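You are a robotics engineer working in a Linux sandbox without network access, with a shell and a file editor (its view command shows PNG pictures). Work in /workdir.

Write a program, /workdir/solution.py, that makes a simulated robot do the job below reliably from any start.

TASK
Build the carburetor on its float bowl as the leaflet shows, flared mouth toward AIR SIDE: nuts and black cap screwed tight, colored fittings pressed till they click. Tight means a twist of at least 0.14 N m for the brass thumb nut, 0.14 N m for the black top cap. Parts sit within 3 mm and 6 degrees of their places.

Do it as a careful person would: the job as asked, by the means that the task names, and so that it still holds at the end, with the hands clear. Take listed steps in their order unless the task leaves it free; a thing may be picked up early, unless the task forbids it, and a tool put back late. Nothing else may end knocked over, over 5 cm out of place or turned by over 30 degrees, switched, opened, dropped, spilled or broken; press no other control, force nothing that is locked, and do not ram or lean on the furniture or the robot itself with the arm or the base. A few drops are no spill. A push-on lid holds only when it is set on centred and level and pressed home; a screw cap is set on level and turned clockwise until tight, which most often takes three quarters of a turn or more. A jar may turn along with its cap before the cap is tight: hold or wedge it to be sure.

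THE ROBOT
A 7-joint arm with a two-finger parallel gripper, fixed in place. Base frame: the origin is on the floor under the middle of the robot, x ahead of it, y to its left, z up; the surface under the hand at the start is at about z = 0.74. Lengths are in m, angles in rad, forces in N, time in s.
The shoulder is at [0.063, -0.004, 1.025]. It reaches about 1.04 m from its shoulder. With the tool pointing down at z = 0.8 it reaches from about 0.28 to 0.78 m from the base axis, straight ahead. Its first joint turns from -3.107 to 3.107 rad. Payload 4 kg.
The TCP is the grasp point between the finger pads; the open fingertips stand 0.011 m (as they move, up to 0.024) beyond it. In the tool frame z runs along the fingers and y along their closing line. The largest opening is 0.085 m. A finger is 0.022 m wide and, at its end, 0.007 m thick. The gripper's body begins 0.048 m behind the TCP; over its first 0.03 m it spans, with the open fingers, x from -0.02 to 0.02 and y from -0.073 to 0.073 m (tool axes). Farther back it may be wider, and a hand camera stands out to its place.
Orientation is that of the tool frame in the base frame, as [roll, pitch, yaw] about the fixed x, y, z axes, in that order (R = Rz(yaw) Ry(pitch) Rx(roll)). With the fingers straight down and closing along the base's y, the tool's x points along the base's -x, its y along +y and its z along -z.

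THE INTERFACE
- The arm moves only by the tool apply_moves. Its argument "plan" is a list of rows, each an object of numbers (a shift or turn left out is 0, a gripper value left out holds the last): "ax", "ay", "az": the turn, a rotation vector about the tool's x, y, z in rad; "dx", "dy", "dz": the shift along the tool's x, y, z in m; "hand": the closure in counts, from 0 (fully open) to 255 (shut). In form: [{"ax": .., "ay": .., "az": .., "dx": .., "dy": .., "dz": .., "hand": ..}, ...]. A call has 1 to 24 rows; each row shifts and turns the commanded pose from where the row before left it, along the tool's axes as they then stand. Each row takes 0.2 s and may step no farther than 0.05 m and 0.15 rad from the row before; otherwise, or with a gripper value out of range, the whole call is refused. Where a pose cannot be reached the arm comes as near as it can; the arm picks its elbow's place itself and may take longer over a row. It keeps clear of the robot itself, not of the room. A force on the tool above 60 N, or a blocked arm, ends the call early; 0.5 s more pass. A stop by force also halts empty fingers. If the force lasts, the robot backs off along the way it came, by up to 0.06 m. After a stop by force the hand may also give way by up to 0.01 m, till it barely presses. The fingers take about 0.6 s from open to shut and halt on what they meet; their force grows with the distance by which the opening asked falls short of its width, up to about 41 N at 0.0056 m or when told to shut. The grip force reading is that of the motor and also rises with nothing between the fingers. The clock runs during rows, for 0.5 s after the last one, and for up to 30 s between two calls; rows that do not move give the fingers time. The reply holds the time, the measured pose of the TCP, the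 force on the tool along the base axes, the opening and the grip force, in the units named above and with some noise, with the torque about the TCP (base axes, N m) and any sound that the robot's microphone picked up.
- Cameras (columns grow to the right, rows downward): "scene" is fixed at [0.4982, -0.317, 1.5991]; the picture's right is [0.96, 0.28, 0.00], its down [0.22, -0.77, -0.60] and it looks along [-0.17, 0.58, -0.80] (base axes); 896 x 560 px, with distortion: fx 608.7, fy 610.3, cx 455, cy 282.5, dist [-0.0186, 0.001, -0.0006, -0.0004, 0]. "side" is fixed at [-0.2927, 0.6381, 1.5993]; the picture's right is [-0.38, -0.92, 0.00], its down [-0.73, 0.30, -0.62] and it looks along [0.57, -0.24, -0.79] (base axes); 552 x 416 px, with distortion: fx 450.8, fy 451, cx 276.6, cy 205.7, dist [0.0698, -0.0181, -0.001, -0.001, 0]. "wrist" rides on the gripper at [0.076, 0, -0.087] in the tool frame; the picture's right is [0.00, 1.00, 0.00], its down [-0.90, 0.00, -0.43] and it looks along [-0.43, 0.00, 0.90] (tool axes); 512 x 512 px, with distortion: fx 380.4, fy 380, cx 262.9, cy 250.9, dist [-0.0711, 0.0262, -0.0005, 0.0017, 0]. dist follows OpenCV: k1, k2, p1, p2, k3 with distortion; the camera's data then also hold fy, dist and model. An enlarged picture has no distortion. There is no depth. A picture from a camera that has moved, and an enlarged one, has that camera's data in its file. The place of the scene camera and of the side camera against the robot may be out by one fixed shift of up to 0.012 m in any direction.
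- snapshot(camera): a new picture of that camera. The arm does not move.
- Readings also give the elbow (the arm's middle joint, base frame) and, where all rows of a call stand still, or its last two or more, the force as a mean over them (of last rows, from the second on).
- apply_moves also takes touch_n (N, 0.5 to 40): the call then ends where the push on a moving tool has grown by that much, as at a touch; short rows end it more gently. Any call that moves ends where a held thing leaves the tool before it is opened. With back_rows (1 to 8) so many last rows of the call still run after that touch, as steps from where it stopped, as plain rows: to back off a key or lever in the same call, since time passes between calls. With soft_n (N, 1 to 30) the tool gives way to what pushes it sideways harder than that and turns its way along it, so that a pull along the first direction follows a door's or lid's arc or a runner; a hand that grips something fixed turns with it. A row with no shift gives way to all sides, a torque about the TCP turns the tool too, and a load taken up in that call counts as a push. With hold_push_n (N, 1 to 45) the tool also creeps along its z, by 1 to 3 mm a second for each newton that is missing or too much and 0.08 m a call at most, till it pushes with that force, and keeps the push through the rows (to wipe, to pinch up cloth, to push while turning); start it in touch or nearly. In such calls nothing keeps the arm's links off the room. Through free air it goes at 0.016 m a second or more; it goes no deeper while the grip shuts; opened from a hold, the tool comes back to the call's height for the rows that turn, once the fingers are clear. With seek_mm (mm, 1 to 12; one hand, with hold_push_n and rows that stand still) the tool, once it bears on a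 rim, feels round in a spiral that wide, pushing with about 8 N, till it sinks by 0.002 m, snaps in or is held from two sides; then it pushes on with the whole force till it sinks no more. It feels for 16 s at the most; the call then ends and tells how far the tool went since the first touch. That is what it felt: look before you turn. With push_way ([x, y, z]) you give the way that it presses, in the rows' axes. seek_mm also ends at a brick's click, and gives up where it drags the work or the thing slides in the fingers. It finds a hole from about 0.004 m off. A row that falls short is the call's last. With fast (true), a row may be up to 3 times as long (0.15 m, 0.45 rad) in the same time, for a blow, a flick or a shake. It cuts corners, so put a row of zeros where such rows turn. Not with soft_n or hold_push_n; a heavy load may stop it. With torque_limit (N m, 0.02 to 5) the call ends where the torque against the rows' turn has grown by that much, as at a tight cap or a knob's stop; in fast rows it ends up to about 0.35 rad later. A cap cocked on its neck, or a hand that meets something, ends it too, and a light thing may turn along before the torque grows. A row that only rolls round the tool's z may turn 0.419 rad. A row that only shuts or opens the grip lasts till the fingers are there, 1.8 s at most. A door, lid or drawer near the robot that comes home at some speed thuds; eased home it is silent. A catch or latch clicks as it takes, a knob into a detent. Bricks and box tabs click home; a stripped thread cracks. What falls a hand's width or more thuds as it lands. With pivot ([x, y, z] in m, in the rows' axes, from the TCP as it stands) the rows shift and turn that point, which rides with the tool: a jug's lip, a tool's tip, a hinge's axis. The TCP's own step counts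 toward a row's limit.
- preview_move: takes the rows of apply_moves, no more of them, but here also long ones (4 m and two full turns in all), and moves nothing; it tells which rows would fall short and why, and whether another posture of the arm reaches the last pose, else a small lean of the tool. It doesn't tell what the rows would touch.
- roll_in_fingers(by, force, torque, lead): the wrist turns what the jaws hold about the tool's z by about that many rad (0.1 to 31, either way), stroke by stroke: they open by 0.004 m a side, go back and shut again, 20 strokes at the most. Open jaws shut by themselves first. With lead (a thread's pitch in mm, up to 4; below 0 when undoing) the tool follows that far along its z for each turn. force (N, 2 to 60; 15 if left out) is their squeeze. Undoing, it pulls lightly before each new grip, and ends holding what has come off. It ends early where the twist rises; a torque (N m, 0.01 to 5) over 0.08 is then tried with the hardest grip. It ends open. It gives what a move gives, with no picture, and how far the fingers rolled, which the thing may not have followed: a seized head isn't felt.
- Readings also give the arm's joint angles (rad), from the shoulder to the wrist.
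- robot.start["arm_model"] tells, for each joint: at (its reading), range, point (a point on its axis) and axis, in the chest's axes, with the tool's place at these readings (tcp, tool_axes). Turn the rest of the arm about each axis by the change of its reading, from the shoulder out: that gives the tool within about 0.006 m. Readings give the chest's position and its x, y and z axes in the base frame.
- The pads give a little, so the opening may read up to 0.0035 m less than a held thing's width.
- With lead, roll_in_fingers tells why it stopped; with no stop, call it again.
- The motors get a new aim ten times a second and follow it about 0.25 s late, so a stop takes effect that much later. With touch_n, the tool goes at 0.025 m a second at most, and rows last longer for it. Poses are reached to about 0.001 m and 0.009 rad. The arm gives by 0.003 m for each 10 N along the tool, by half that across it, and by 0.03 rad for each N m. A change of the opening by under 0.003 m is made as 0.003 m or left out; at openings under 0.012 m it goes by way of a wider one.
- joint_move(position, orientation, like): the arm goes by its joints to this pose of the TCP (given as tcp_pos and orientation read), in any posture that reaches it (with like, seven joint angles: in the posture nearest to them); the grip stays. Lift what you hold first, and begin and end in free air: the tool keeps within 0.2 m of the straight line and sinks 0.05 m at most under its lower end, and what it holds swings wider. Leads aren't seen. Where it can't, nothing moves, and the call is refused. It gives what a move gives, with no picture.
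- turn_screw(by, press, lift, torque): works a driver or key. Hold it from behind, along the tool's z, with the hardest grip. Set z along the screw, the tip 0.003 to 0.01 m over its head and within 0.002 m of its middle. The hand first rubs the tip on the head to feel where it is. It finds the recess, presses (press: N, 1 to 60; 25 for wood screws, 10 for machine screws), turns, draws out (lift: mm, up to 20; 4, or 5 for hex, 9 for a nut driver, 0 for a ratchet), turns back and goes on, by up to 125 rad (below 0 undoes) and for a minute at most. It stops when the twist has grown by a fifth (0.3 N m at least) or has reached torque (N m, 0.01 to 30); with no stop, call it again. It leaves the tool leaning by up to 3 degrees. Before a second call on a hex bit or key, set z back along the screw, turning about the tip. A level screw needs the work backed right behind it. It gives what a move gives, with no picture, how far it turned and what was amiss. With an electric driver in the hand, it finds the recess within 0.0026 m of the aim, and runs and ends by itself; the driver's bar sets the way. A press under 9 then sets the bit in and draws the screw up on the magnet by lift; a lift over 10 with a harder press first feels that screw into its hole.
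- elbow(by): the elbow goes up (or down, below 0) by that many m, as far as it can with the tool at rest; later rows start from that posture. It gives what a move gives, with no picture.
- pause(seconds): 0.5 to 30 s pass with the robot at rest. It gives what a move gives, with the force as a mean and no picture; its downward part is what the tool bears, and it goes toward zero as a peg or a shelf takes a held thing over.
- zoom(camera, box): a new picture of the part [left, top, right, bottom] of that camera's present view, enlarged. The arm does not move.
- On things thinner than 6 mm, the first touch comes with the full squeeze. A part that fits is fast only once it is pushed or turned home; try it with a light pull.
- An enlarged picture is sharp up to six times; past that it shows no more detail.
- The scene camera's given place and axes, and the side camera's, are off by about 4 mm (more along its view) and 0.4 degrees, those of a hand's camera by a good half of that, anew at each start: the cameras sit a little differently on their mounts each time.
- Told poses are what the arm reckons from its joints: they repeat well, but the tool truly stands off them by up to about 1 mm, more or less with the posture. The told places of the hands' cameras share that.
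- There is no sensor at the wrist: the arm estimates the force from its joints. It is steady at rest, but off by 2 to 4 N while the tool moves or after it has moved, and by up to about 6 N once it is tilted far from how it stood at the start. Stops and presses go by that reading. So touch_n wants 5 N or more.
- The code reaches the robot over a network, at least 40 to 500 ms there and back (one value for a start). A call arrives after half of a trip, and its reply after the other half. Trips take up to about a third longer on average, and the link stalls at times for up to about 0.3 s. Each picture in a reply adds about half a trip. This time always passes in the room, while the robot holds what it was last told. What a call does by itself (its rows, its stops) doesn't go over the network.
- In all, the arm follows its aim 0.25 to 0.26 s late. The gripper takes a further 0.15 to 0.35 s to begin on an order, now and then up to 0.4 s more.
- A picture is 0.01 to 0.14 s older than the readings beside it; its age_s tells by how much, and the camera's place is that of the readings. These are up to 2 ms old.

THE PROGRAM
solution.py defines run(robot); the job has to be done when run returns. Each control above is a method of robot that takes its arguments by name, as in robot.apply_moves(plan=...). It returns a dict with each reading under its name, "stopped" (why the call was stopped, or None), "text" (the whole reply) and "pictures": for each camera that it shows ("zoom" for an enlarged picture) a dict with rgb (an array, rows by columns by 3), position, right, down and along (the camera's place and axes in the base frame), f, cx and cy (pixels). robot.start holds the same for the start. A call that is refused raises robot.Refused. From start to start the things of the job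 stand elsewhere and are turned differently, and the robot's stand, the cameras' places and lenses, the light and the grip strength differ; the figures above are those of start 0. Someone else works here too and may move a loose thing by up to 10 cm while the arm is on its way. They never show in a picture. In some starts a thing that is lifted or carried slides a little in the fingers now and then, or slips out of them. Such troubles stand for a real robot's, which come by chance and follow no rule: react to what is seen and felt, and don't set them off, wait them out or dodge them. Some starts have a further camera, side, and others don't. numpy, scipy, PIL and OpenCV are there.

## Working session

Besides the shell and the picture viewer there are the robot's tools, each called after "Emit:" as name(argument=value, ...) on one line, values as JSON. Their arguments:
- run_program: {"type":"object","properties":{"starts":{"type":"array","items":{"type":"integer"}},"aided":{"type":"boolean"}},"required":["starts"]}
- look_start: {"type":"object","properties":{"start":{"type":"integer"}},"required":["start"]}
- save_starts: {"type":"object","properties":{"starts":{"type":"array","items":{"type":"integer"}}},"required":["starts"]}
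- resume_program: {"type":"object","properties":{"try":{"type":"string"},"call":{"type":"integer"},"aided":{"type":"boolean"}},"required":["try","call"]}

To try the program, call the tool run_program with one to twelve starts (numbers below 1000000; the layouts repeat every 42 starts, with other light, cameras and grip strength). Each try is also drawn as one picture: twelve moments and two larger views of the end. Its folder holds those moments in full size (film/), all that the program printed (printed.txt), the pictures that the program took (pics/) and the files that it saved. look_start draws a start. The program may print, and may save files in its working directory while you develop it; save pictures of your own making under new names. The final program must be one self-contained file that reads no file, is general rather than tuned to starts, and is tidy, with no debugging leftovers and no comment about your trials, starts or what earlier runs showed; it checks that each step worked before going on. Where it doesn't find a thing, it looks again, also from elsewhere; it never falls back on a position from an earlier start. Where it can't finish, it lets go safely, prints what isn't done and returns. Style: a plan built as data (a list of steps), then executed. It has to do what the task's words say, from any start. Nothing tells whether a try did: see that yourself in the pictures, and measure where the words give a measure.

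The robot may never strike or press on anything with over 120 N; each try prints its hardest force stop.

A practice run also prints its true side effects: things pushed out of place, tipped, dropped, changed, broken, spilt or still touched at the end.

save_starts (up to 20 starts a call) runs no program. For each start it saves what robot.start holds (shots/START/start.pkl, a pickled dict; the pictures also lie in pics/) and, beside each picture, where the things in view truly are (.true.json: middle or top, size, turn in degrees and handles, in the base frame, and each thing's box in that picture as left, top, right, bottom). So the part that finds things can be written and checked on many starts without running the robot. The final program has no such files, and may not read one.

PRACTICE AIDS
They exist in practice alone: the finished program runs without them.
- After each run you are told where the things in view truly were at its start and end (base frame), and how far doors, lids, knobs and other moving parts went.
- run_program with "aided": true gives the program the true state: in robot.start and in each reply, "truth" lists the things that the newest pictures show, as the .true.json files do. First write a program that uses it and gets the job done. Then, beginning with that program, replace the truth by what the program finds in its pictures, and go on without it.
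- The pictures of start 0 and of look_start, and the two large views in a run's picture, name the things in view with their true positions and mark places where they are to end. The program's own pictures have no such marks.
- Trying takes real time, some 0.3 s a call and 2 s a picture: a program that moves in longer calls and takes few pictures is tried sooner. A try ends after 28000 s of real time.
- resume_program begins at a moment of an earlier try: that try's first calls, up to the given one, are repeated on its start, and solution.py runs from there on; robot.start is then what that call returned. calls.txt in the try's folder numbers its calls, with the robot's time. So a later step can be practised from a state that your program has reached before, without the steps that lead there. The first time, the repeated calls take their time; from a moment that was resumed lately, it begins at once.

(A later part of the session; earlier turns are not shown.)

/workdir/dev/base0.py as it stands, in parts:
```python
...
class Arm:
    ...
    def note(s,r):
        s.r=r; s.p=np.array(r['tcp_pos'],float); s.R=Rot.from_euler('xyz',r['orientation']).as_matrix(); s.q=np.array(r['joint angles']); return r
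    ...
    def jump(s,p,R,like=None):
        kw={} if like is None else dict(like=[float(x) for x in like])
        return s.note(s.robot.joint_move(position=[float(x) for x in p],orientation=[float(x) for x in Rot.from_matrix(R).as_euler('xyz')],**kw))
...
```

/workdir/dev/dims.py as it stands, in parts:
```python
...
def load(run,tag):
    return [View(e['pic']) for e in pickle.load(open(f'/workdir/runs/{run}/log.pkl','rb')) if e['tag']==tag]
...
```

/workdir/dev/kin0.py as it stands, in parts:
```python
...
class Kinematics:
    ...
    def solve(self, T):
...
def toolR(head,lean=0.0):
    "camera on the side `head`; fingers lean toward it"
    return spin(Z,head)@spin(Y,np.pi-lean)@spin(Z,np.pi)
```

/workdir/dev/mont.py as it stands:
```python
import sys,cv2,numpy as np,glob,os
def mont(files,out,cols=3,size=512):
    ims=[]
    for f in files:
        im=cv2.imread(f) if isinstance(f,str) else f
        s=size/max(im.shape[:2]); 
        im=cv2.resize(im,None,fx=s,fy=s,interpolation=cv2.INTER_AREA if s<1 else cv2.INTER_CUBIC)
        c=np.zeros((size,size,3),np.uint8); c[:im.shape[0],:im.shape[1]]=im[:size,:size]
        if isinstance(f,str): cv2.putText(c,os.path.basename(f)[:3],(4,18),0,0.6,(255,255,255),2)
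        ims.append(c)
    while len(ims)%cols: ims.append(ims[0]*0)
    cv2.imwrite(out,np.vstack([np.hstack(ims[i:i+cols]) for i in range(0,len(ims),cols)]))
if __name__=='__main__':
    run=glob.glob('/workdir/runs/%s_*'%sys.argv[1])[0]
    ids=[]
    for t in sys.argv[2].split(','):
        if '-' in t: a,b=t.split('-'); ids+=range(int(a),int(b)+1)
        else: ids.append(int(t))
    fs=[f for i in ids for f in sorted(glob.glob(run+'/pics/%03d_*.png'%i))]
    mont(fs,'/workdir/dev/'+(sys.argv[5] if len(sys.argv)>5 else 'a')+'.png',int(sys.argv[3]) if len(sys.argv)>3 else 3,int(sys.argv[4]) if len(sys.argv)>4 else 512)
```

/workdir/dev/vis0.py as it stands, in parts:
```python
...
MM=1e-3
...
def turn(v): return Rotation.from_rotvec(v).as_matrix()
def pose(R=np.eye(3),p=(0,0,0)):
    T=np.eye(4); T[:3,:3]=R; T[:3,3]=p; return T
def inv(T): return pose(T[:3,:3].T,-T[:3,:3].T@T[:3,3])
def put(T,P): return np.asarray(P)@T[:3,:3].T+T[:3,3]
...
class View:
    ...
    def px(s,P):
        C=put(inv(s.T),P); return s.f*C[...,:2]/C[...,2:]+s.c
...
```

```bash
cd /workdir; cat runs/009_start17/printed.txt | tr -s ' '
```

```text
jump err [-0.1 -0.2 -0.4] [-2. 2. 4.] [-0.312 0.489 0.026 1.641 -0.012 1.011 -0.562] [0.3, 0.4, 0.4] [-0.07, 0.17, 0.1]
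[ 0. 0. 10.][0. 0. 0.]3 err [-0.6 0.3 -0.5] [-2. 2. 4.] [-0.312 0.531 0.028 1.686 -0.016 0.927 -0.56 ] [0.2, 1.2, -0.1] [-0.09, 0.28, 0.05]
[0. 0. 0.][0. 0. 0.]1 err [-0.3 0.2 0. ] [-2. 2. 4.] [-0.312 0.529 0.028 1.686 -0.014 0.927 -0.56 ] [0.1, 1.1, -0.1] [-0.08, 0.25, 0.05]
[0.3 0. 0. ][0. 0. 0.]1 err [-0.5 0.4 0. ] [-2. 2. 4.] [-0.312 0.529 0.028 1.686 -0.014 0.927 -0.56 ] [0.0, 1.2, -0.1] [-0.08, 0.24, 0.05]
[0.3 0. 0. ][0. 0. 0.]1 err [-0.3 0.4 0.1] [-2. 2. 4.] [-0.312 0.529 0.028 1.684 -0.014 0.927 -0.56 ] [0.0, 1.1, -0.4] [-0.18, 0.23, -0.04]
[0.3 0. 0. ][0. 0. 0.]1 err [ 0.3 -0.2 0.2] [-1. 2. 4.] [-0.312 0.531 0.028 1.681 -0.016 0.929 -0.559] [-0.1, 1.3, -0.2] [-0.32, 0.23, -0.05]
[-0.3 0. 0. ][0. 0. 0.]1 err [ 0.3 -0.3 0. ] [-2. 2. 4.] [-0.312 0.531 0.028 1.681 -0.016 0.929 -0.559] [-0.1, 1.4, -0.3] [-0.33, 0.23, -0.04]
[-0.3 0. 0. ][0. 0. 0.]1 err [-0.4 0.2 0.2] [-2. 2. 4.] [-0.312 0.529 0.028 1.684 -0.016 0.927 -0.56 ] [0.1, 1.3, -0.3] [-0.1, 0.12, 0.05]
[-0.3 0. 0. ][0. 0. 0.]1 err [-0.2 -0.1 0.2] [-2. 2. 4.] [-0.312 0.529 0.028 1.684 -0.016 0.927 -0.56 ] [0.0, 1.2, -0.2] [-0.07, 0.08, 0.06]
[1. 0. 0.][0. 0. 0.]1 err [ 0.1 -0.2 0. ] [-2. 2. 4.] [-0.312 0.531 0.028 1.681 -0.016 0.929 -0.559] [-0.2, 1.5, -0.2] [-0.24, 0.17, -0.1]
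[-1. 0. 0.][0. 0. 0.]1 err [-0.1 -0.1 -0.2] [-2. 2. 4.] [-0.312 0.529 0.028 1.684 -0.016 0.927 -0.56 ] [-0.1, 1.4, -0.3] [-0.17, 0.1, -0.09]
[0. 0.3 0. ][0. 0. 0.]1 err [ 0.2 -0. -0.1] [-2. 2. 4.] [-0.312 0.529 0.028 1.684 -0.016 0.927 -0.559] [-0.2, 1.4, -0.4] [-0.14, 0.05, -0.09]
[0. 0.3 0. ][0. 0. 0.]1 err [ 0.5 0.2 -0.2] [-2. 2. 4.] [-0.312 0.529 0.028 1.684 -0.016 0.927 -0.559] [0.0, 1.2, -0.3] [-0.15, 0.09, -0.1]
[ 0. -0.3 0. ][0. 0. 0.]1 err [ 0.2 -0. -0.2] [-2. 2. 4.] [-0.312 0.529 0.028 1.684 -0.016 0.927 -0.559] [-0.1, 1.3, -0.2] [-0.15, 0.08, -0.1]
[ 0. -0.3 0. ][0. 0. 0.]1 err [ 0. -0.2 -0.2] [-2. 2. 4.] [-0.312 0.529 0.028 1.684 -0.016 0.927 -0.559] [0.0, 1.3, -0.3] [-0.13, 0.1, -0.09]
[0. 1. 0.][0. 0. 0.]1 err [ 0.2 -0.4 0. ] [-2. 2. 4.] [-0.314 0.529 0.028 1.686 -0.016 0.927 -0.557] [0.3, 1.2, -0.4] [-0.1, 0.27, -0.12]
[ 0. -1. 0.][0. 0. 0.]1 err [ 0. -0.2 0.4] [-2. 2. 4.] [-0.312 0.529 0.028 1.684 -0.016 0.927 -0.559] [-0.1, 1.3, -0.8] [-0.2, 0.21, -0.07]
[0. 0. 0.5][0. 0. 0.]1 err [-0.1 -0.3 0.7] [-2. 2. 4.] [-0.312 0.529 0.028 1.684 -0.016 0.927 -0.559] [0.0, 1.2, -0.7] [-0.19, 0.23, -0.06]
[0. 0. 0.5][0. 0. 0.]1 err [-0.4 -0.2 -0.2] [-2. 2. 4.] [-0.312 0.531 0.028 1.686 -0.016 0.923 -0.559] [0.1, 1.2, -0.8] [-0.11, 0.2, 0.04]
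[ 0. 0. -0.5][0. 0. 0.]1 err [-0.1 -0.2 0.4] [-1. 2. 4.] [-0.312 0.529 0.028 1.684 -0.016 0.927 -0.559] [0.2, 0.9, -0.6] [-0.15, 0.24, 0.04]
[ 0. 0. -0.5][0. 0. 0.]1 err [-0.1 -0.2 -0.2] [-2. 2. 4.] [-0.312 0.529 0.028 1.684 -0.016 0.927 -0.559] [0.2, 1.0, -0.7] [-0.19, 0.21, 0.04]
[0. 0. 2.][0. 0. 0.]1 err [-0.3 -0.2 -0.4] [-2. 2. 4.] [-0.312 0.532 0.028 1.688 -0.016 0.922 -0.559] [0.2, 0.9, -0.4] [0.0, 0.2, -0.03]
[0. 0. 2.][0. 0. 0.]1 err [ 0. -0.5 0.4] [-1. 3. 4.] [-0.312 0.534 0.028 1.689 -0.016 0.916 -0.559] [0.7, 0.8, 0.2] [-0.12, 0.21, -0.04]
[ 0. 0. -2.][0. 0. 0.]1 err [-0.6 0. -0.2] [-1. 3. 4.] [-0.312 0.531 0.028 1.688 -0.016 0.92 -0.559] [0.6, 1.1, -0.8] [-0.12, 0.16, -0.08]
[0. 0. 0.][0. 3. 0.]1 err [-0.6 0.1 -0.4] [-2. -1. 4.] [-0.312 0.532 0.028 1.688 -0.016 0.92 -0.559] [0.7, 1.1, -0.6] [-0.1, 0.15, -0.08]
[0. 0. 0.][0. 3. 0.]1 err [-0.7 0. -0.4] [-2. -4. 4.] [-0.312 0.532 0.028 1.688 -0.016 0.92 -0.559] [0.7, 1.1, -0.8] [-0.11, 0.13, -0.08]
[0. 0. 0.][ 0. -3. 0.]1 err [-0.6 0.1 -0.4] [-2. -1. 4.] [-0.312 0.532 0.028 1.688 -0.016 0.92 -0.559] [0.7, 1.1, -0.8] [-0.11, 0.17, -0.08]
[0. 0. 0.][ 0. -3. 0.]1 err [-0.6 0. -0.4] [-2. 2. 4.] [-0.312 0.532 0.028 1.688 -0.016 0.92 -0.559] [0.7, 1.1, -0.8] [-0.12, 0.14, -0.1]
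[0. 0. 0.][0. 0. 3.]1 err [-0.6 0. -0.4] [-2. 2. 1.] [-0.312 0.532 0.028 1.688 -0.016 0.92 -0.559] [0.7, 1.2, -0.9] [-0.13, 0.16, -0.09]
[0. 0. 0.][0. 0. 3.]1 err [-0.6 0.1 -0.4] [-2. 2. -2.] [-0.312 0.532 0.028 1.688 -0.016 0.92 -0.559] [0.7, 1.1, -0.7] [-0.1, 0.16, -0.09]
[0. 0. 0.][ 0. 0. -3.]1 err [-0.6 0. -0.4] [-2. 2. 1.] [-0.312 0.532 0.028 1.688 -0.016 0.92 -0.559] [0.8, 1.0, -0.8] [-0.1, 0.16, -0.09]
[0. 0. 0.][ 0. 0. -3.]1 err [-0.6 0. -0.4] [-2. 2. 4.] [-0.312 0.532 0.028 1.688 -0.016 0.92 -0.559] [0.7, 1.0, -0.7] [-0.1, 0.16, -0.08]
[ 0. 0. -10.][0. 0. 0.]2 err [ 0.4 -0.1 0.5] [-1. 3. 4.] [-0.309 0.504 0.03 1.658 -0.016 0.977 -0.56 ] [-0.4, 1.0, -1.0] [-0.17, 0.2, -0.11]
[ 0. 0. 10.][0. 0. 0.]2 err [0.2 0.4 0.1] [-2. 2. 4.] [-0.309 0.532 0.031 1.686 -0.017 0.923 -0.559] [-0.7, 1.1, -0.8] [-0.12, 0.08, 0.07]
[0. 0. 2.][0. 0. 0.]3 err [ 0. 0.3 -0.1] [-2. 2. 4.] [-0.309 0.541 0.031 1.695 -0.017 0.906 -0.559] [-0.8, 1.3, -0.7] [-0.19, 0.04, 0.05]
```

```bash
cd /workdir; cat > dev/exp/step2.py <<'EOF'
def survey(a,K,robot,log):
    v=View(robot.start['pictures']['scene']); im=v.rgb.astype(float)+8
    g=np.stack(np.meshgrid(np.arange(-1,1,.01),np.arange(-1,1,.01),[0.74]),-1).reshape(-1,3); g=g[np.hypot(g[:,0],g[:,1])<0.9]
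    uv=v.px(g).round().astype(int); ok=(uv>=0).all(1)&(uv<[896,560]).all(1)&(put(inv(v.T),g)[:,2]>0); c=im[uv[ok,1],uv[ok,0]]
    g=g[ok][(c[:,1]>1.05*c[:,0])&(c[:,1]>c[:,2])]; az=np.arctan2(g[:,1].mean(),g[:,0].mean())
    for d in (-50,-25,0,25,50):
        h=az+np.radians(d); R=toolR(h,0.445); p=np.array([0.6*np.cos(h),0.6*np.sin(h),1.25])-R@a.cam_p
        q,c=K.solve(pose(R,p)); a.jump(p,R,q[0])
        r=robot.snapshot(camera='wrist'); log.append(dict(tag='survey',pic=r['pictures']['wrist'],truth=r['truth'],az=az))
    for c in robot.start['pictures']:
        if c!='wrist': r=robot.snapshot(camera=c); log.append(dict(tag=c,pic=r['pictures'][c],truth=r['truth']))
def run(robot):
    a=Arm(robot); K=Kinematics(robot.start); log=[]; f=open('out.txt','w')
    survey(a,K,robot,log); pickle.dump(log,open('log.pkl','wb'))
    if abs(robot.start['tcp_pos'][0]-0.4366)>0.001: return
    p=np.array([0.5,-0.15,0.92]); R=toolR(-0.9)
    q,c=K.solve(pose(R,p)); a.jump(p,R,q[0])
    cmd=pose(R,p)
    def step(d,w=(0,0,0)):
        nonlocal cmd
        d=cmd[:3,:3].T@np.array(d)*MM; w=cmd[:3,:3].T@np.array(w)*MM
        cmd=cmd@pose(turn(w),d)
        a.note(robot.apply_moves(plan=[dict(dx=d[0],dy=d[1],dz=d[2],ax=w[0],ay=w[1],az=w[2]),{},{}]))
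        print(((cmd[:3,3]-p)*1000).round(2),((a.p-p)*1000).round(1),(Rot.from_matrix(cmd[:3,:3]@R.T).as_rotvec()*1000).round(0),(Rot.from_matrix(a.R@R.T).as_rotvec()*1000).round(0),a.r['orientation'],file=f)
    for i in range(14): step((.23,0,0))
    for i in range(8): step((-.23,0,0))
    for i in range(10): step((0,0,0),(0,0,2.5))
    for i in range(6): step((0,0,0),(0,0,-2.5))
    for i in range(8): step((0,0,0),(2.5,0,0))
EOF
cat dev/base0.py dev/vis0.py dev/kin0.py dev/exp/step2.py > solution.py
```

```text
(no output)
```

Emit:
run_program(starts=[17,22,3,20,9,29], aided=true)

```text
start 17: the program ran to its end; ended at 75 s after 59 calls; force stops 0; side effects: none; picture: runs/010_start17/film.png
truly, at the start (base frame, m): black float middle [0.434, -0.019, 0.752], turned 67.0 degrees; black float middle [0.552, 0.111, 0.752], turned -9.0 degrees; green bowl gasket middle [0.38, 0.28, 0.755], turned -90.0 degrees; carburetor body middle [0.556, 0.241, 0.779], turned -120.0 degrees; throttle slide middle [0.627, -0.272, 0.769], turned -55.0 degrees; brass jet needle middle [0.551, -0.23, 0.778], turned -90.0 degrees; slide spring middle [0.363, 0.102, 0.752], turned -7.0 degrees; brass thumb nut middle [0.295, 0.322, 0.751], turned 85.0 degrees; brass thumb nut middle [0.504, 0.397, 0.751], turned -136.0 degrees; black top cap middle [0.54, -0.49, 0.758], turned 26.0 degrees; red cable boot middle [0.323, -0.078, 0.748], turned -149.0 degrees; blue choke plunger middle [0.635, -0.38, 0.748], turned -116.0 degrees; yellow vent cap middle [0.55, -0.35, 0.773], turned -90.0 degrees; white fuel inlet middle [0.55, -0.41, 0.779], turned -90.0 degrees
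truly, at the end (base frame, m): black float middle [0.434, -0.019, 0.752], turned 67.0 degrees; black float middle [0.552, 0.111, 0.752], turned -9.0 degrees; green bowl gasket middle [0.38, 0.28, 0.755], turned -90.0 degrees; carburetor body middle [0.556, 0.241, 0.779], turned -120.0 degrees; throttle slide middle [0.627, -0.272, 0.769], turned -55.0 degrees; brass jet needle middle [0.551, -0.23, 0.778], turned -90.0 degrees; slide spring middle [0.363, 0.102, 0.752], turned -7.0 degrees; brass thumb nut middle [0.295, 0.322, 0.751], turned 85.0 degrees; brass thumb nut middle [0.504, 0.397, 0.751], turned -136.0 degrees; black top cap middle [0.54, -0.49, 0.758], turned 26.0 degrees; red cable boot middle [0.323, -0.078, 0.748], turned -149.0 degrees; blue choke plunger middle [0.635, -0.38, 0.748], turned -116.0 degrees; yellow vent cap middle [0.55, -0.35, 0.773], turned -90.0 degrees; white fuel inlet middle [0.55, -0.41, 0.779], turned -90.0 degrees; tip-up leaflet middle [0.771, -0.305, 0.873], turned 90.0 degrees; carburetor leaflet middle [0.799, 0.165, 0.873], turned -98.0 degrees

start 22: the program crashed; ended at 15 s after 9 calls; force stops 0; side effects: none; picture: runs/010_start22/film.png
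truly, at the start (base frame, m): black float middle [0.298, 0.521, 0.752], turned -152.0 degrees; black float middle [0.597, 0.427, 0.752], turned -78.0 degrees; green bowl gasket middle [0.177, 0.502, 0.755], turned -45.0 degrees; carburetor body middle [0.326, 0.631, 0.779], turned -58.0 degrees; throttle slide middle [0.932, 0.1, 0.769], turned 104.0 degrees; brass jet needle middle [0.659, 0.262, 0.778], turned -45.0 degrees; slide spring middle [0.7, 0.332, 0.752], turned 149.0 degrees; brass thumb nut middle [0.442, 0.264, 0.751], turned 150.0 degrees; brass thumb nut middle [0.409, 0.516, 0.751], turned 135.0 degrees; black top cap middle [0.825, 0.188, 0.758], turned -170.0 degrees; red cable boot middle [0.658, 0.377, 0.748], turned -133.0 degrees; blue choke plunger middle [0.42, 0.449, 0.748], turned -96.0 degrees; yellow vent cap middle [0.742, 0.177, 0.773], turned -45.0 degrees; white fuel inlet middle [0.785, 0.134, 0.779], turned -45.0 degrees
truly, at the end (base frame, m): black float middle [0.298, 0.521, 0.752], turned -152.0 degrees; black float middle [0.597, 0.427, 0.752], turned -78.0 degrees; green bowl gasket middle [0.177, 0.502, 0.755], turned -45.0 degrees; carburetor body middle [0.326, 0.631, 0.779], turned -58.0 degrees; throttle slide middle [0.932, 0.1, 0.769], turned 104.0 degrees; brass jet needle middle [0.659, 0.262, 0.778], turned -45.0 degrees; slide spring middle [0.7, 0.332, 0.752], turned 149.0 degrees; brass thumb nut middle [0.442, 0.264, 0.751], turned 150.0 degrees; brass thumb nut middle [0.409, 0.516, 0.751], turned 135.0 degrees; black top cap middle [0.825, 0.188, 0.758], turned -170.0 degrees; red cable boot middle [0.658, 0.377, 0.748], turned -133.0 degrees; blue choke plunger middle [0.42, 0.449, 0.748], turned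 -96.0 degrees; yellow vent cap middle [0.742, 0.177, 0.773], turned -45.0 degrees; white fuel inlet middle [0.785, 0.134, 0.779], turned -45.0 degrees; carburetor leaflet middle [0.513, 0.701, 0.873], turned -47.0 degrees
Traceback (most recent call last):
  File "solution.py", line 194, in run
    survey(a,K,robot,log); pickle.dump(log,open('log.pkl','wb'))
    ~~~~~~^^^^^^^^^^^^^^^
  File "solution.py", line 188, in survey
    q,c=K.solve(pose(R,p)); a.jump(p,R,q[0])
                            ~~~~~~^^^^^^^^^^
  File "solution.py", line 39, in jump
    return s.note(s.robot.joint_move(position=[float(x) for x in p],orientation=[float(x) for x in Rot.from_matrix(R).as_euler('xyz')],**kw))
                  ~~~~~~~~~~~~~~~~~~^^^^^^^^^^^^^^^^^^^^^^^^^^^^^^^^^^^^^^^^^^^^^^^^^^^^^^^^^^^^^^^^^^^^^^^^^^^^^^^^^^^^^^^^^^^^^^^^^^^^^^^^
Refused: it found no way there; nothing moved

start 3: the program crashed; ended at 18 s after 9 calls; force stops 0; side effects: none; picture: runs/010_start3/film.png
truly, at the start (base frame, m): black float middle [0.511, 0.31, 0.752], turned 14.0 degrees; black float middle [0.283, 0.446, 0.752], turned -1.0 degrees; green bowl gasket middle [0.141, 0.608, 0.755], turned -45.0 degrees; carburetor body middle [0.413, 0.589, 0.779], turned 90.0 degrees; throttle slide middle [0.505, 0.162, 0.769], turned 14.0 degrees; brass jet needle middle [0.623, 0.368, 0.778], turned -45.0 degrees; slide spring middle [0.535, 0.228, 0.752], turned 21.0 degrees; brass thumb nut middle [0.353, 0.47, 0.751], turned -141.0 degrees; brass thumb nut middle [0.261, 0.69, 0.751], turned 52.0 degrees; black top cap middle [0.412, 0.316, 0.758], turned -10.0 degrees; red cable boot middle [0.466, 0.276, 0.748], turned -69.0 degrees; blue choke plunger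 middle [0.815, 0.203, 0.748], turned -155.0 degrees; yellow vent cap middle [0.707, 0.283, 0.773], turned -45.0 degrees; white fuel inlet middle [0.749, 0.241, 0.779], turned -45.0 degrees
truly, at the end (base frame, m): black float middle [0.511, 0.31, 0.752], turned 14.0 degrees; black float middle [0.283, 0.446, 0.752], turned -1.0 degrees; green bowl gasket middle [0.141, 0.608, 0.755], turned -45.0 degrees; carburetor body middle [0.413, 0.589, 0.779], turned 90.0 degrees; throttle slide middle [0.505, 0.162, 0.769], turned 14.0 degrees; brass jet needle middle [0.623, 0.368, 0.778], turned -45.0 degrees; slide spring middle [0.535, 0.228, 0.752], turned 21.0 degrees; brass thumb nut middle [0.353, 0.47, 0.751], turned -141.0 degrees; brass thumb nut middle [0.261, 0.69, 0.751], turned 52.0 degrees; black top cap middle [0.412, 0.316, 0.758], turned -10.0 degrees; red cable boot middle [0.466, 0.276, 0.748], turned -69.0 degrees; blue choke plunger middle [0.815, 0.203, 0.748], turned -155.0 degrees; yellow vent cap middle [0.707, 0.283, 0.773], turned -45.0 degrees; white fuel inlet middle [0.749, 0.241, 0.779], turned -45.0 degrees
Traceback (most recent call last):
  File "solution.py", line 194, in run
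    survey(a,K,robot,log); pickle.dump(log,open('log.pkl','wb'))
    ~~~~~~^^^^^^^^^^^^^^^
  File "solution.py", line 188, in survey
    q,c=K.solve(pose(R,p)); a.jump(p,R,q[0])
                            ~~~~~~^^^^^^^^^^
  File "solution.py", line 39, in jump
    return s.note(s.robot.joint_move(position=[float(x) for x in p],orientation=[float(x) for x in Rot.from_matrix(R).as_euler('xyz')],**kw))
                  ~~~~~~~~~~~~~~~~~~^^^^^^^^^^^^^^^^^^^^^^^^^^^^^^^^^^^^^^^^^^^^^^^^^^^^^^^^^^^^^^^^^^^^^^^^^^^^^^^^^^^^^^^^^^^^^^^^^^^^^^^^
Refused: it found no way there; nothing moved

start 20: the program crashed; ended at 16 s after 9 calls; force stops 0; side effects: none; picture: runs/010_start20/film.png
truly, at the start (base frame, m): black float middle [0.54, 0.158, 0.752], turned -88.0 degrees; black float middle [0.386, 0.61, 0.752], turned -84.0 degrees; green bowl gasket middle [0.177, 0.502, 0.755], turned -45.0 degrees; carburetor body middle [0.396, 0.332, 0.779], turned 76.0 degrees; throttle slide middle [0.858, 0.127, 0.769], turned 35.0 degrees; brass jet needle middle [0.659, 0.262, 0.778], turned -45.0 degrees; slide spring middle [0.582, 0.045, 0.752], turned -124.0 degrees; brass thumb nut middle [0.257, 0.676, 0.751], turned -86.0 degrees; brass thumb nut middle [0.509, 0.53, 0.751], turned -178.0 degrees; black top cap middle [0.566, 0.239, 0.758], turned 90.0 degrees; red cable boot middle [0.479, 0.265, 0.748], turned 29.0 degrees; blue choke plunger middle [0.646, 0.048, 0.748], turned -40.0 degrees; yellow vent cap middle [0.742, 0.177, 0.773], turned -45.0 degrees; white fuel inlet middle [0.785, 0.135, 0.779], turned -45.0 degrees
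truly, at the end (base frame, m): black float middle [0.54, 0.158, 0.752], turned -88.0 degrees; black float middle [0.386, 0.61, 0.752], turned -84.0 degrees; green bowl gasket middle [0.177, 0.502, 0.755], turned -45.0 degrees; carburetor body middle [0.396, 0.332, 0.779], turned 76.0 degrees; throttle slide middle [0.858, 0.127, 0.769], turned 35.0 degrees; brass jet needle middle [0.659, 0.262, 0.778], turned -45.0 degrees; slide spring middle [0.582, 0.045, 0.752], turned -124.0 degrees; brass thumb nut middle [0.257, 0.676, 0.751], turned -86.0 degrees; brass thumb nut middle [0.509, 0.53, 0.751], turned -178.0 degrees; black top cap middle [0.566, 0.239, 0.758], turned 90.0 degrees; red cable boot middle [0.479, 0.265, 0.748], turned 29.0 degrees; blue choke plunger middle [0.646, 0.048, 0.748], turned -40.0 degrees; yellow vent cap middle [0.742, 0.177, 0.773], turned -45.0 degrees; white fuel inlet middle [0.785, 0.135, 0.779], turned -45.0 degrees
Traceback (most recent call last):
  File "solution.py", line 194, in run
    survey(a,K,robot,log); pickle.dump(log,open('log.pkl','wb'))
    ~~~~~~^^^^^^^^^^^^^^^
  File "solution.py", line 188, in survey
    q,c=K.solve(pose(R,p)); a.jump(p,R,q[0])
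                            ~~~~~~^^^^^^^^^^
  File "solution.py", line 39, in jump
    return s.note(s.robot.joint_move(position=[float(x) for x in p],orientation=[float(x) for x in Rot.from_matrix(R).as_euler('xyz')],**kw))
                  ~~~~~~~~~~~~~~~~~~^^^^^^^^^^^^^^^^^^^^^^^^^^^^^^^^^^^^^^^^^^^^^^^^^^^^^^^^^^^^^^^^^^^^^^^^^^^^^^^^^^^^^^^^^^^^^^^^^^^^^^^^
Refused: it found no way there; nothing moved

start 9: the program crashed; ended at 18 s after 9 calls; force stops 0; side effects: none; picture: runs/010_start9/film.png
truly, at the start (base frame, m): black float middle [0.457, 0.273, 0.752], turned 68.0 degrees; black float middle [0.336, 0.382, 0.752], turned 151.0 degrees; green bowl gasket middle [0.035, 0.573, 0.755], turned -45.0 degrees; carburetor body middle [0.213, 0.572, 0.779], turned 38.0 degrees; throttle slide middle [0.736, 0.175, 0.769], turned -70.0 degrees; brass jet needle middle [0.517, 0.333, 0.778], turned -45.0 degrees; slide spring middle [0.537, 0.379, 0.752], turned 142.0 degrees; brass thumb nut middle [0.174, 0.436, 0.751], turned 115.0 degrees; brass thumb nut middle [0.199, 0.696, 0.751], turned 111.0 degrees; black top cap middle [0.483, 0.108, 0.758], turned -67.0 degrees; red cable boot middle [0.238, 0.262, 0.748], turned 140.0 degrees; blue choke plunger middle [0.458, 0.175, 0.748], turned -85.0 degrees; yellow vent cap middle [0.601, 0.248, 0.773], turned -45.0 degrees; white fuel inlet middle [0.643, 0.205, 0.779], turned -45.0 degrees
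truly, at the end (base frame, m): black float middle [0.457, 0.273, 0.752], turned 68.0 degrees; black float middle [0.336, 0.382, 0.752], turned 151.0 degrees; green bowl gasket middle [0.035, 0.573, 0.755], turned -45.0 degrees; carburetor body middle [0.213, 0.572, 0.779], turned 38.0 degrees; throttle slide middle [0.736, 0.175, 0.769], turned -70.0 degrees; brass jet needle middle [0.517, 0.333, 0.778], turned -45.0 degrees; slide spring middle [0.537, 0.379, 0.752], turned 142.0 degrees; brass thumb nut middle [0.174, 0.436, 0.751], turned 115.0 degrees; brass thumb nut middle [0.199, 0.696, 0.751], turned 111.0 degrees; black top cap middle [0.483, 0.108, 0.758], turned -67.0 degrees; red cable boot middle [0.238, 0.262, 0.748], turned 140.0 degrees; blue choke plunger middle [0.458, 0.175, 0.748], turned -85.0 degrees; yellow vent cap middle [0.601, 0.248, 0.773], turned -45.0 degrees; white fuel inlet middle [0.643, 0.205, 0.779], turned -45.0 degrees
Traceback (most recent call last):
  File "solution.py", line 194, in run
    survey(a,K,robot,log); pickle.dump(log,open('log.pkl','wb'))
    ~~~~~~^^^^^^^^^^^^^^^
  File "solution.py", line 188, in survey
    q,c=K.solve(pose(R,p)); a.jump(p,R,q[0])
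                            ~~~~~~^^^^^^^^^^
  File "solution.py", line 39, in jump
    return s.note(s.robot.joint_move(position=[float(x) for x in p],orientation=[float(x) for x in Rot.from_matrix(R).as_euler('xyz')],**kw))
                  ~~~~~~~~~~~~~~~~~~^^^^^^^^^^^^^^^^^^^^^^^^^^^^^^^^^^^^^^^^^^^^^^^^^^^^^^^^^^^^^^^^^^^^^^^^^^^^^^^^^^^^^^^^^^^^^^^^^^^^^^^^
Refused: it found no way there; nothing moved

start 29: the program ran to its end; ended at 19 s after 12 calls; force stops 0; side effects: none; picture: runs/010_start29/film.png
truly, at the start (base frame, m): black float middle [0.504, 0.509, 0.752], turned -70.0 degrees; black float middle [0.687, 0.514, 0.752], turned -130.0 degrees; green bowl gasket middle [0.48, 0.38, 0.755], turned -90.0 degrees; carburetor body middle [0.486, 0.16, 0.779], turned -168.0 degrees; throttle slide middle [0.439, -0.355, 0.769], turned 57.0 degrees; brass jet needle middle [0.651, -0.13, 0.778], turned -90.0 degrees; slide spring middle [0.528, 0.028, 0.752], turned 95.0 degrees; brass thumb nut middle [0.721, 0.183, 0.751], turned -149.0 degrees; brass thumb nut middle [0.642, 0.339, 0.751], turned 98.0 degrees; black top cap middle [0.469, -0.188, 0.758], turned -24.0 degrees; red cable boot middle [0.602, -0.093, 0.748], turned 28.0 degrees; blue choke plunger middle [0.548, -0.266, 0.748], turned -130.0 degrees; yellow vent cap middle [0.65, -0.25, 0.773], turned -90.0 degrees; white fuel inlet middle [0.65, -0.31, 0.779], turned -90.0 degrees
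truly, at the end (base frame, m): black float middle [0.504, 0.509, 0.752], turned -70.0 degrees; black float middle [0.687, 0.514, 0.752], turned -130.0 degrees; green bowl gasket middle [0.48, 0.38, 0.755], turned -90.0 degrees; carburetor body middle [0.486, 0.16, 0.779], turned -168.0 degrees; throttle slide middle [0.439, -0.355, 0.769], turned 57.0 degrees; brass jet needle middle [0.651, -0.13, 0.778], turned -90.0 degrees; slide spring middle [0.528, 0.028, 0.752], turned 95.0 degrees; brass thumb nut middle [0.721, 0.183, 0.751], turned -149.0 degrees; brass thumb nut middle [0.642, 0.339, 0.751], turned 98.0 degrees; black top cap middle [0.469, -0.188, 0.758], turned -24.0 degrees; red cable boot middle [0.602, -0.093, 0.748], turned 28.0 degrees; blue choke plunger middle [0.548, -0.266, 0.748], turned -130.0 degrees; yellow vent cap middle [0.65, -0.25, 0.773], turned -90.0 degrees; white fuel inlet middle [0.65, -0.31, 0.779], turned -90.0 degrees
```

```bash
cd /workdir; cat runs/010_start17/out.txt | tr -s ' '
```

```text
[0.23 0. 0. ] [-0.2 0.2 0. ] [0. 0. 0.] [-1. -2. -2.] [-3.14, -0.002, -0.902]
[0.46 0. 0. ] [0.2 0.1 0. ] [0. 0. 0.] [-1. -2. -2.] [-3.141, -0.002, -0.902]
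[0.69 0. 0. ] [0.3 0. 0.2] [0. 0. 0.] [-1. -2. -2.] [-3.14, -0.002, -0.902]
[0.92 0. 0. ] [0.3 0.1 0.1] [0. 0. 0.] [-1. -2. -2.] [-3.141, -0.002, -0.902]
[1.15 0. 0. ] [0.9 0.9 0.2] [0. 0. 0.] [-1. -2. -2.] [-3.141, -0.002, -0.902]
[1.38 0. 0. ] [0.9 0.9 0.3] [0. 0. 0.] [-1. -2. -2.] [-3.14, -0.002, -0.902]
[1.61 0. 0. ] [1.7 0. 0.2] [0. 0. 0.] [-1. -2. -2.] [-3.141, -0.002, -0.902]
[1.84 0. 0. ] [1.7 0. 0.3] [0. 0. 0.] [-1. -2. -2.] [-3.14, -0.002, -0.902]
[2.07 0. 0. ] [1.7 0.1 0.3] [0. 0. 0.] [-1. -2. -2.] [-3.14, -0.002, -0.902]
[2.3 0. 0. ] [ 2.5 0.9 -0.1] [0. 0. 0.] [-1. -2. -2.] [-3.141, -0.002, -0.902]
[2.53 0. 0. ] [2.5 0.9 0. ] [0. 0. 0.] [-1. -2. -2.] [-3.14, -0.002, -0.902]
[2.76 0. 0. ] [2.5 0.9 0. ] [0. 0. 0.] [-1. -2. -2.] [-3.141, -0.002, -0.902]
[2.99 0. 0. ] [2.5 0.9 0. ] [0. 0. 0.] [-1. -2. -2.] [-3.141, -0.002, -0.902]
[3.22 0. 0. ] [2.5 0.9 0. ] [0. 0. 0.] [-1. -2. -2.] [-3.141, -0.002, -0.902]
[2.99 0. 0. ] [2.5 0.9 0. ] [0. 0. 0.] [-1. -2. -2.] [-3.141, -0.002, -0.902]
[2.76 0. 0. ] [2.5 0.9 0. ] [0. 0. 0.] [-1. -2. -2.] [-3.141, -0.002, -0.902]
[2.53 0. 0. ] [2.5 0.9 0. ] [0. 0. 0.] [-1. -2. -2.] [-3.141, -0.002, -0.902]
[2.3 0. 0. ] [2.5 0.9 0. ] [0. 0. 0.] [-1. -2. -2.] [-3.141, -0.002, -0.902]
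[2.07 0. 0. ] [2.5 0.9 0. ] [0. 0. 0.] [-1. -2. -2.] [-3.141, -0.002, -0.902]
[1.84 0. 0. ] [1.6 0. 0.3] [0. 0. 0.] [-1. -2. -2.] [-3.14, -0.002, -0.902]
[1.61 0. 0. ] [1.6 0.1 0.2] [0. 0. 0.] [-1. -2. -2.] [-3.141, -0.002, -0.902]
[1.38 0. 0. ] [1.6 0.1 0.2] [0. 0. 0.] [-1. -2. -2.] [-3.141, -0.002, -0.902]
[1.38 0. 0. ] [1.6 0.1 0.2] [-0. 0. 3.] [-1. -2. -2.] [-3.141, -0.002, -0.902]
[1.38 0. 0. ] [1.6 0.1 0.2] [-0. -0. 5.] [-1. -2. 7.] [-3.14, -0.002, -0.893]
[1.38 0. 0. ] [1.6 0.1 0.3] [-0. -0. 8.] [-1. -2. 7.] [-3.14, -0.002, -0.893]
[1.38 0. 0. ] [1.6 0.1 0.2] [-0. -0. 10.] [-1. -2. 7.] [-3.14, -0.002, -0.893]
[1.38 0. 0. ] [1.6 0.1 0.2] [-0. -0. 13.] [-1. -2. 15.] [-3.14, -0.002, -0.885]
[1.38 0. 0. ] [1.6 0.1 0.2] [-0. -0. 15.] [-1. -2. 15.] [-3.141, -0.002, -0.885]
[1.38 0. 0. ] [1.6 0.1 0.2] [-0. -0. 18.] [-1. -2. 15.] [-3.14, -0.002, -0.885]
[1.38 0. 0. ] [1.6 0.1 0.3] [-0. -0. 20.] [-1. -2. 15.] [-3.141, -0.002, -0.885]
[1.38 0. 0. ] [1.6 0.1 0.3] [-0. -0. 23.] [-1. -2. 24.] [-3.14, -0.002, -0.876]
[1.38 0. 0. ] [1.6 0.1 0.3] [-0. -0. 25.] [-1. -2. 24.] [-3.14, -0.002, -0.876]
[1.38 0. 0. ] [1.6 0.1 0.3] [-0. -0. 23.] [-1. -2. 24.] [3.142, -0.002, -0.876]
[1.38 0. 0. ] [1.6 0.1 0.3] [-0. -0. 20.] [-1. -2. 24.] [-3.14, -0.002, -0.876]
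[1.38 0. 0. ] [1.6 0.1 0.3] [-0. 0. 18.] [-1. -2. 15.] [-3.14, -0.002, -0.885]
[1.38 0. 0. ] [1.6 0.1 0.3] [-0. -0. 15.] [-1. -2. 15.] [-3.14, -0.002, -0.885]
[1.38 0. 0. ] [1.6 0.1 0.3] [-0. 0. 13.] [-1. -2. 15.] [-3.14, -0.002, -0.885]
[1.38 0. 0. ] [1.6 0.1 0.3] [-0. 0. 10.] [-1. -2. 15.] [-3.14, -0.002, -0.885]
[1.38 0. 0. ] [1.6 0.1 0.3] [ 2. -0. 10.] [-1. -2. 15.] [-3.14, -0.002, -0.885]
[1.38 0. 0. ] [1.6 0.1 0.3] [ 5. -0. 10.] [-1. -2. 15.] [-3.14, -0.002, -0.885]
[1.38 0. 0. ] [1.6 0. 0.2] [ 7. -0. 10.] [6. 4. 6.] [-3.141, 0.007, -0.894]
[1.38 0. 0. ] [1. 0.5 0.4] [10. -0. 10.] [11. -2. 6.] [-3.133, 0.007, -0.894]
[1.38 0. 0. ] [1. 0.5 0.3] [12. -0. 10.] [11. -2. 6.] [-3.133, 0.007, -0.894]
[1.38 0. 0. ] [1. 0.5 0.3] [15. -0. 10.] [11. -2. 6.] [-3.133, 0.007, -0.894]
[1.38 0. 0. ] [1. 0.5 0.3] [17. -0. 10.] [11. -2. 6.] [-3.133, 0.007, -0.894]
[1.38 0. 0. ] [1. 0.5 0.2] [20. -0. 10.] [17. 5. 6.] [-3.135, 0.016, -0.894]
```

```bash
cd /workdir/dev; cat > s1.py <<'EOF'
from dims import *
from mont import mont
import glob
ims=[]
for s in (17,22):
    for f in sorted(glob.glob(f'/workdir/runs/010_start{s}/pics/*wrist.png'))[1:5]: ims.append(cv2.imread(f))
mont(ims,'/workdir/dev/a.png',4,480)
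ims=[pickle.load(open(f'/workdir/shots/{s}/start.pkl','rb'))['pictures']['wrist']['rgb'][:,:,::-1].copy() for s in range(30)]
mont(ims,'/workdir/dev/b.png',8,235)
EOF
python3 s1.py
```

```text
(no output)
```

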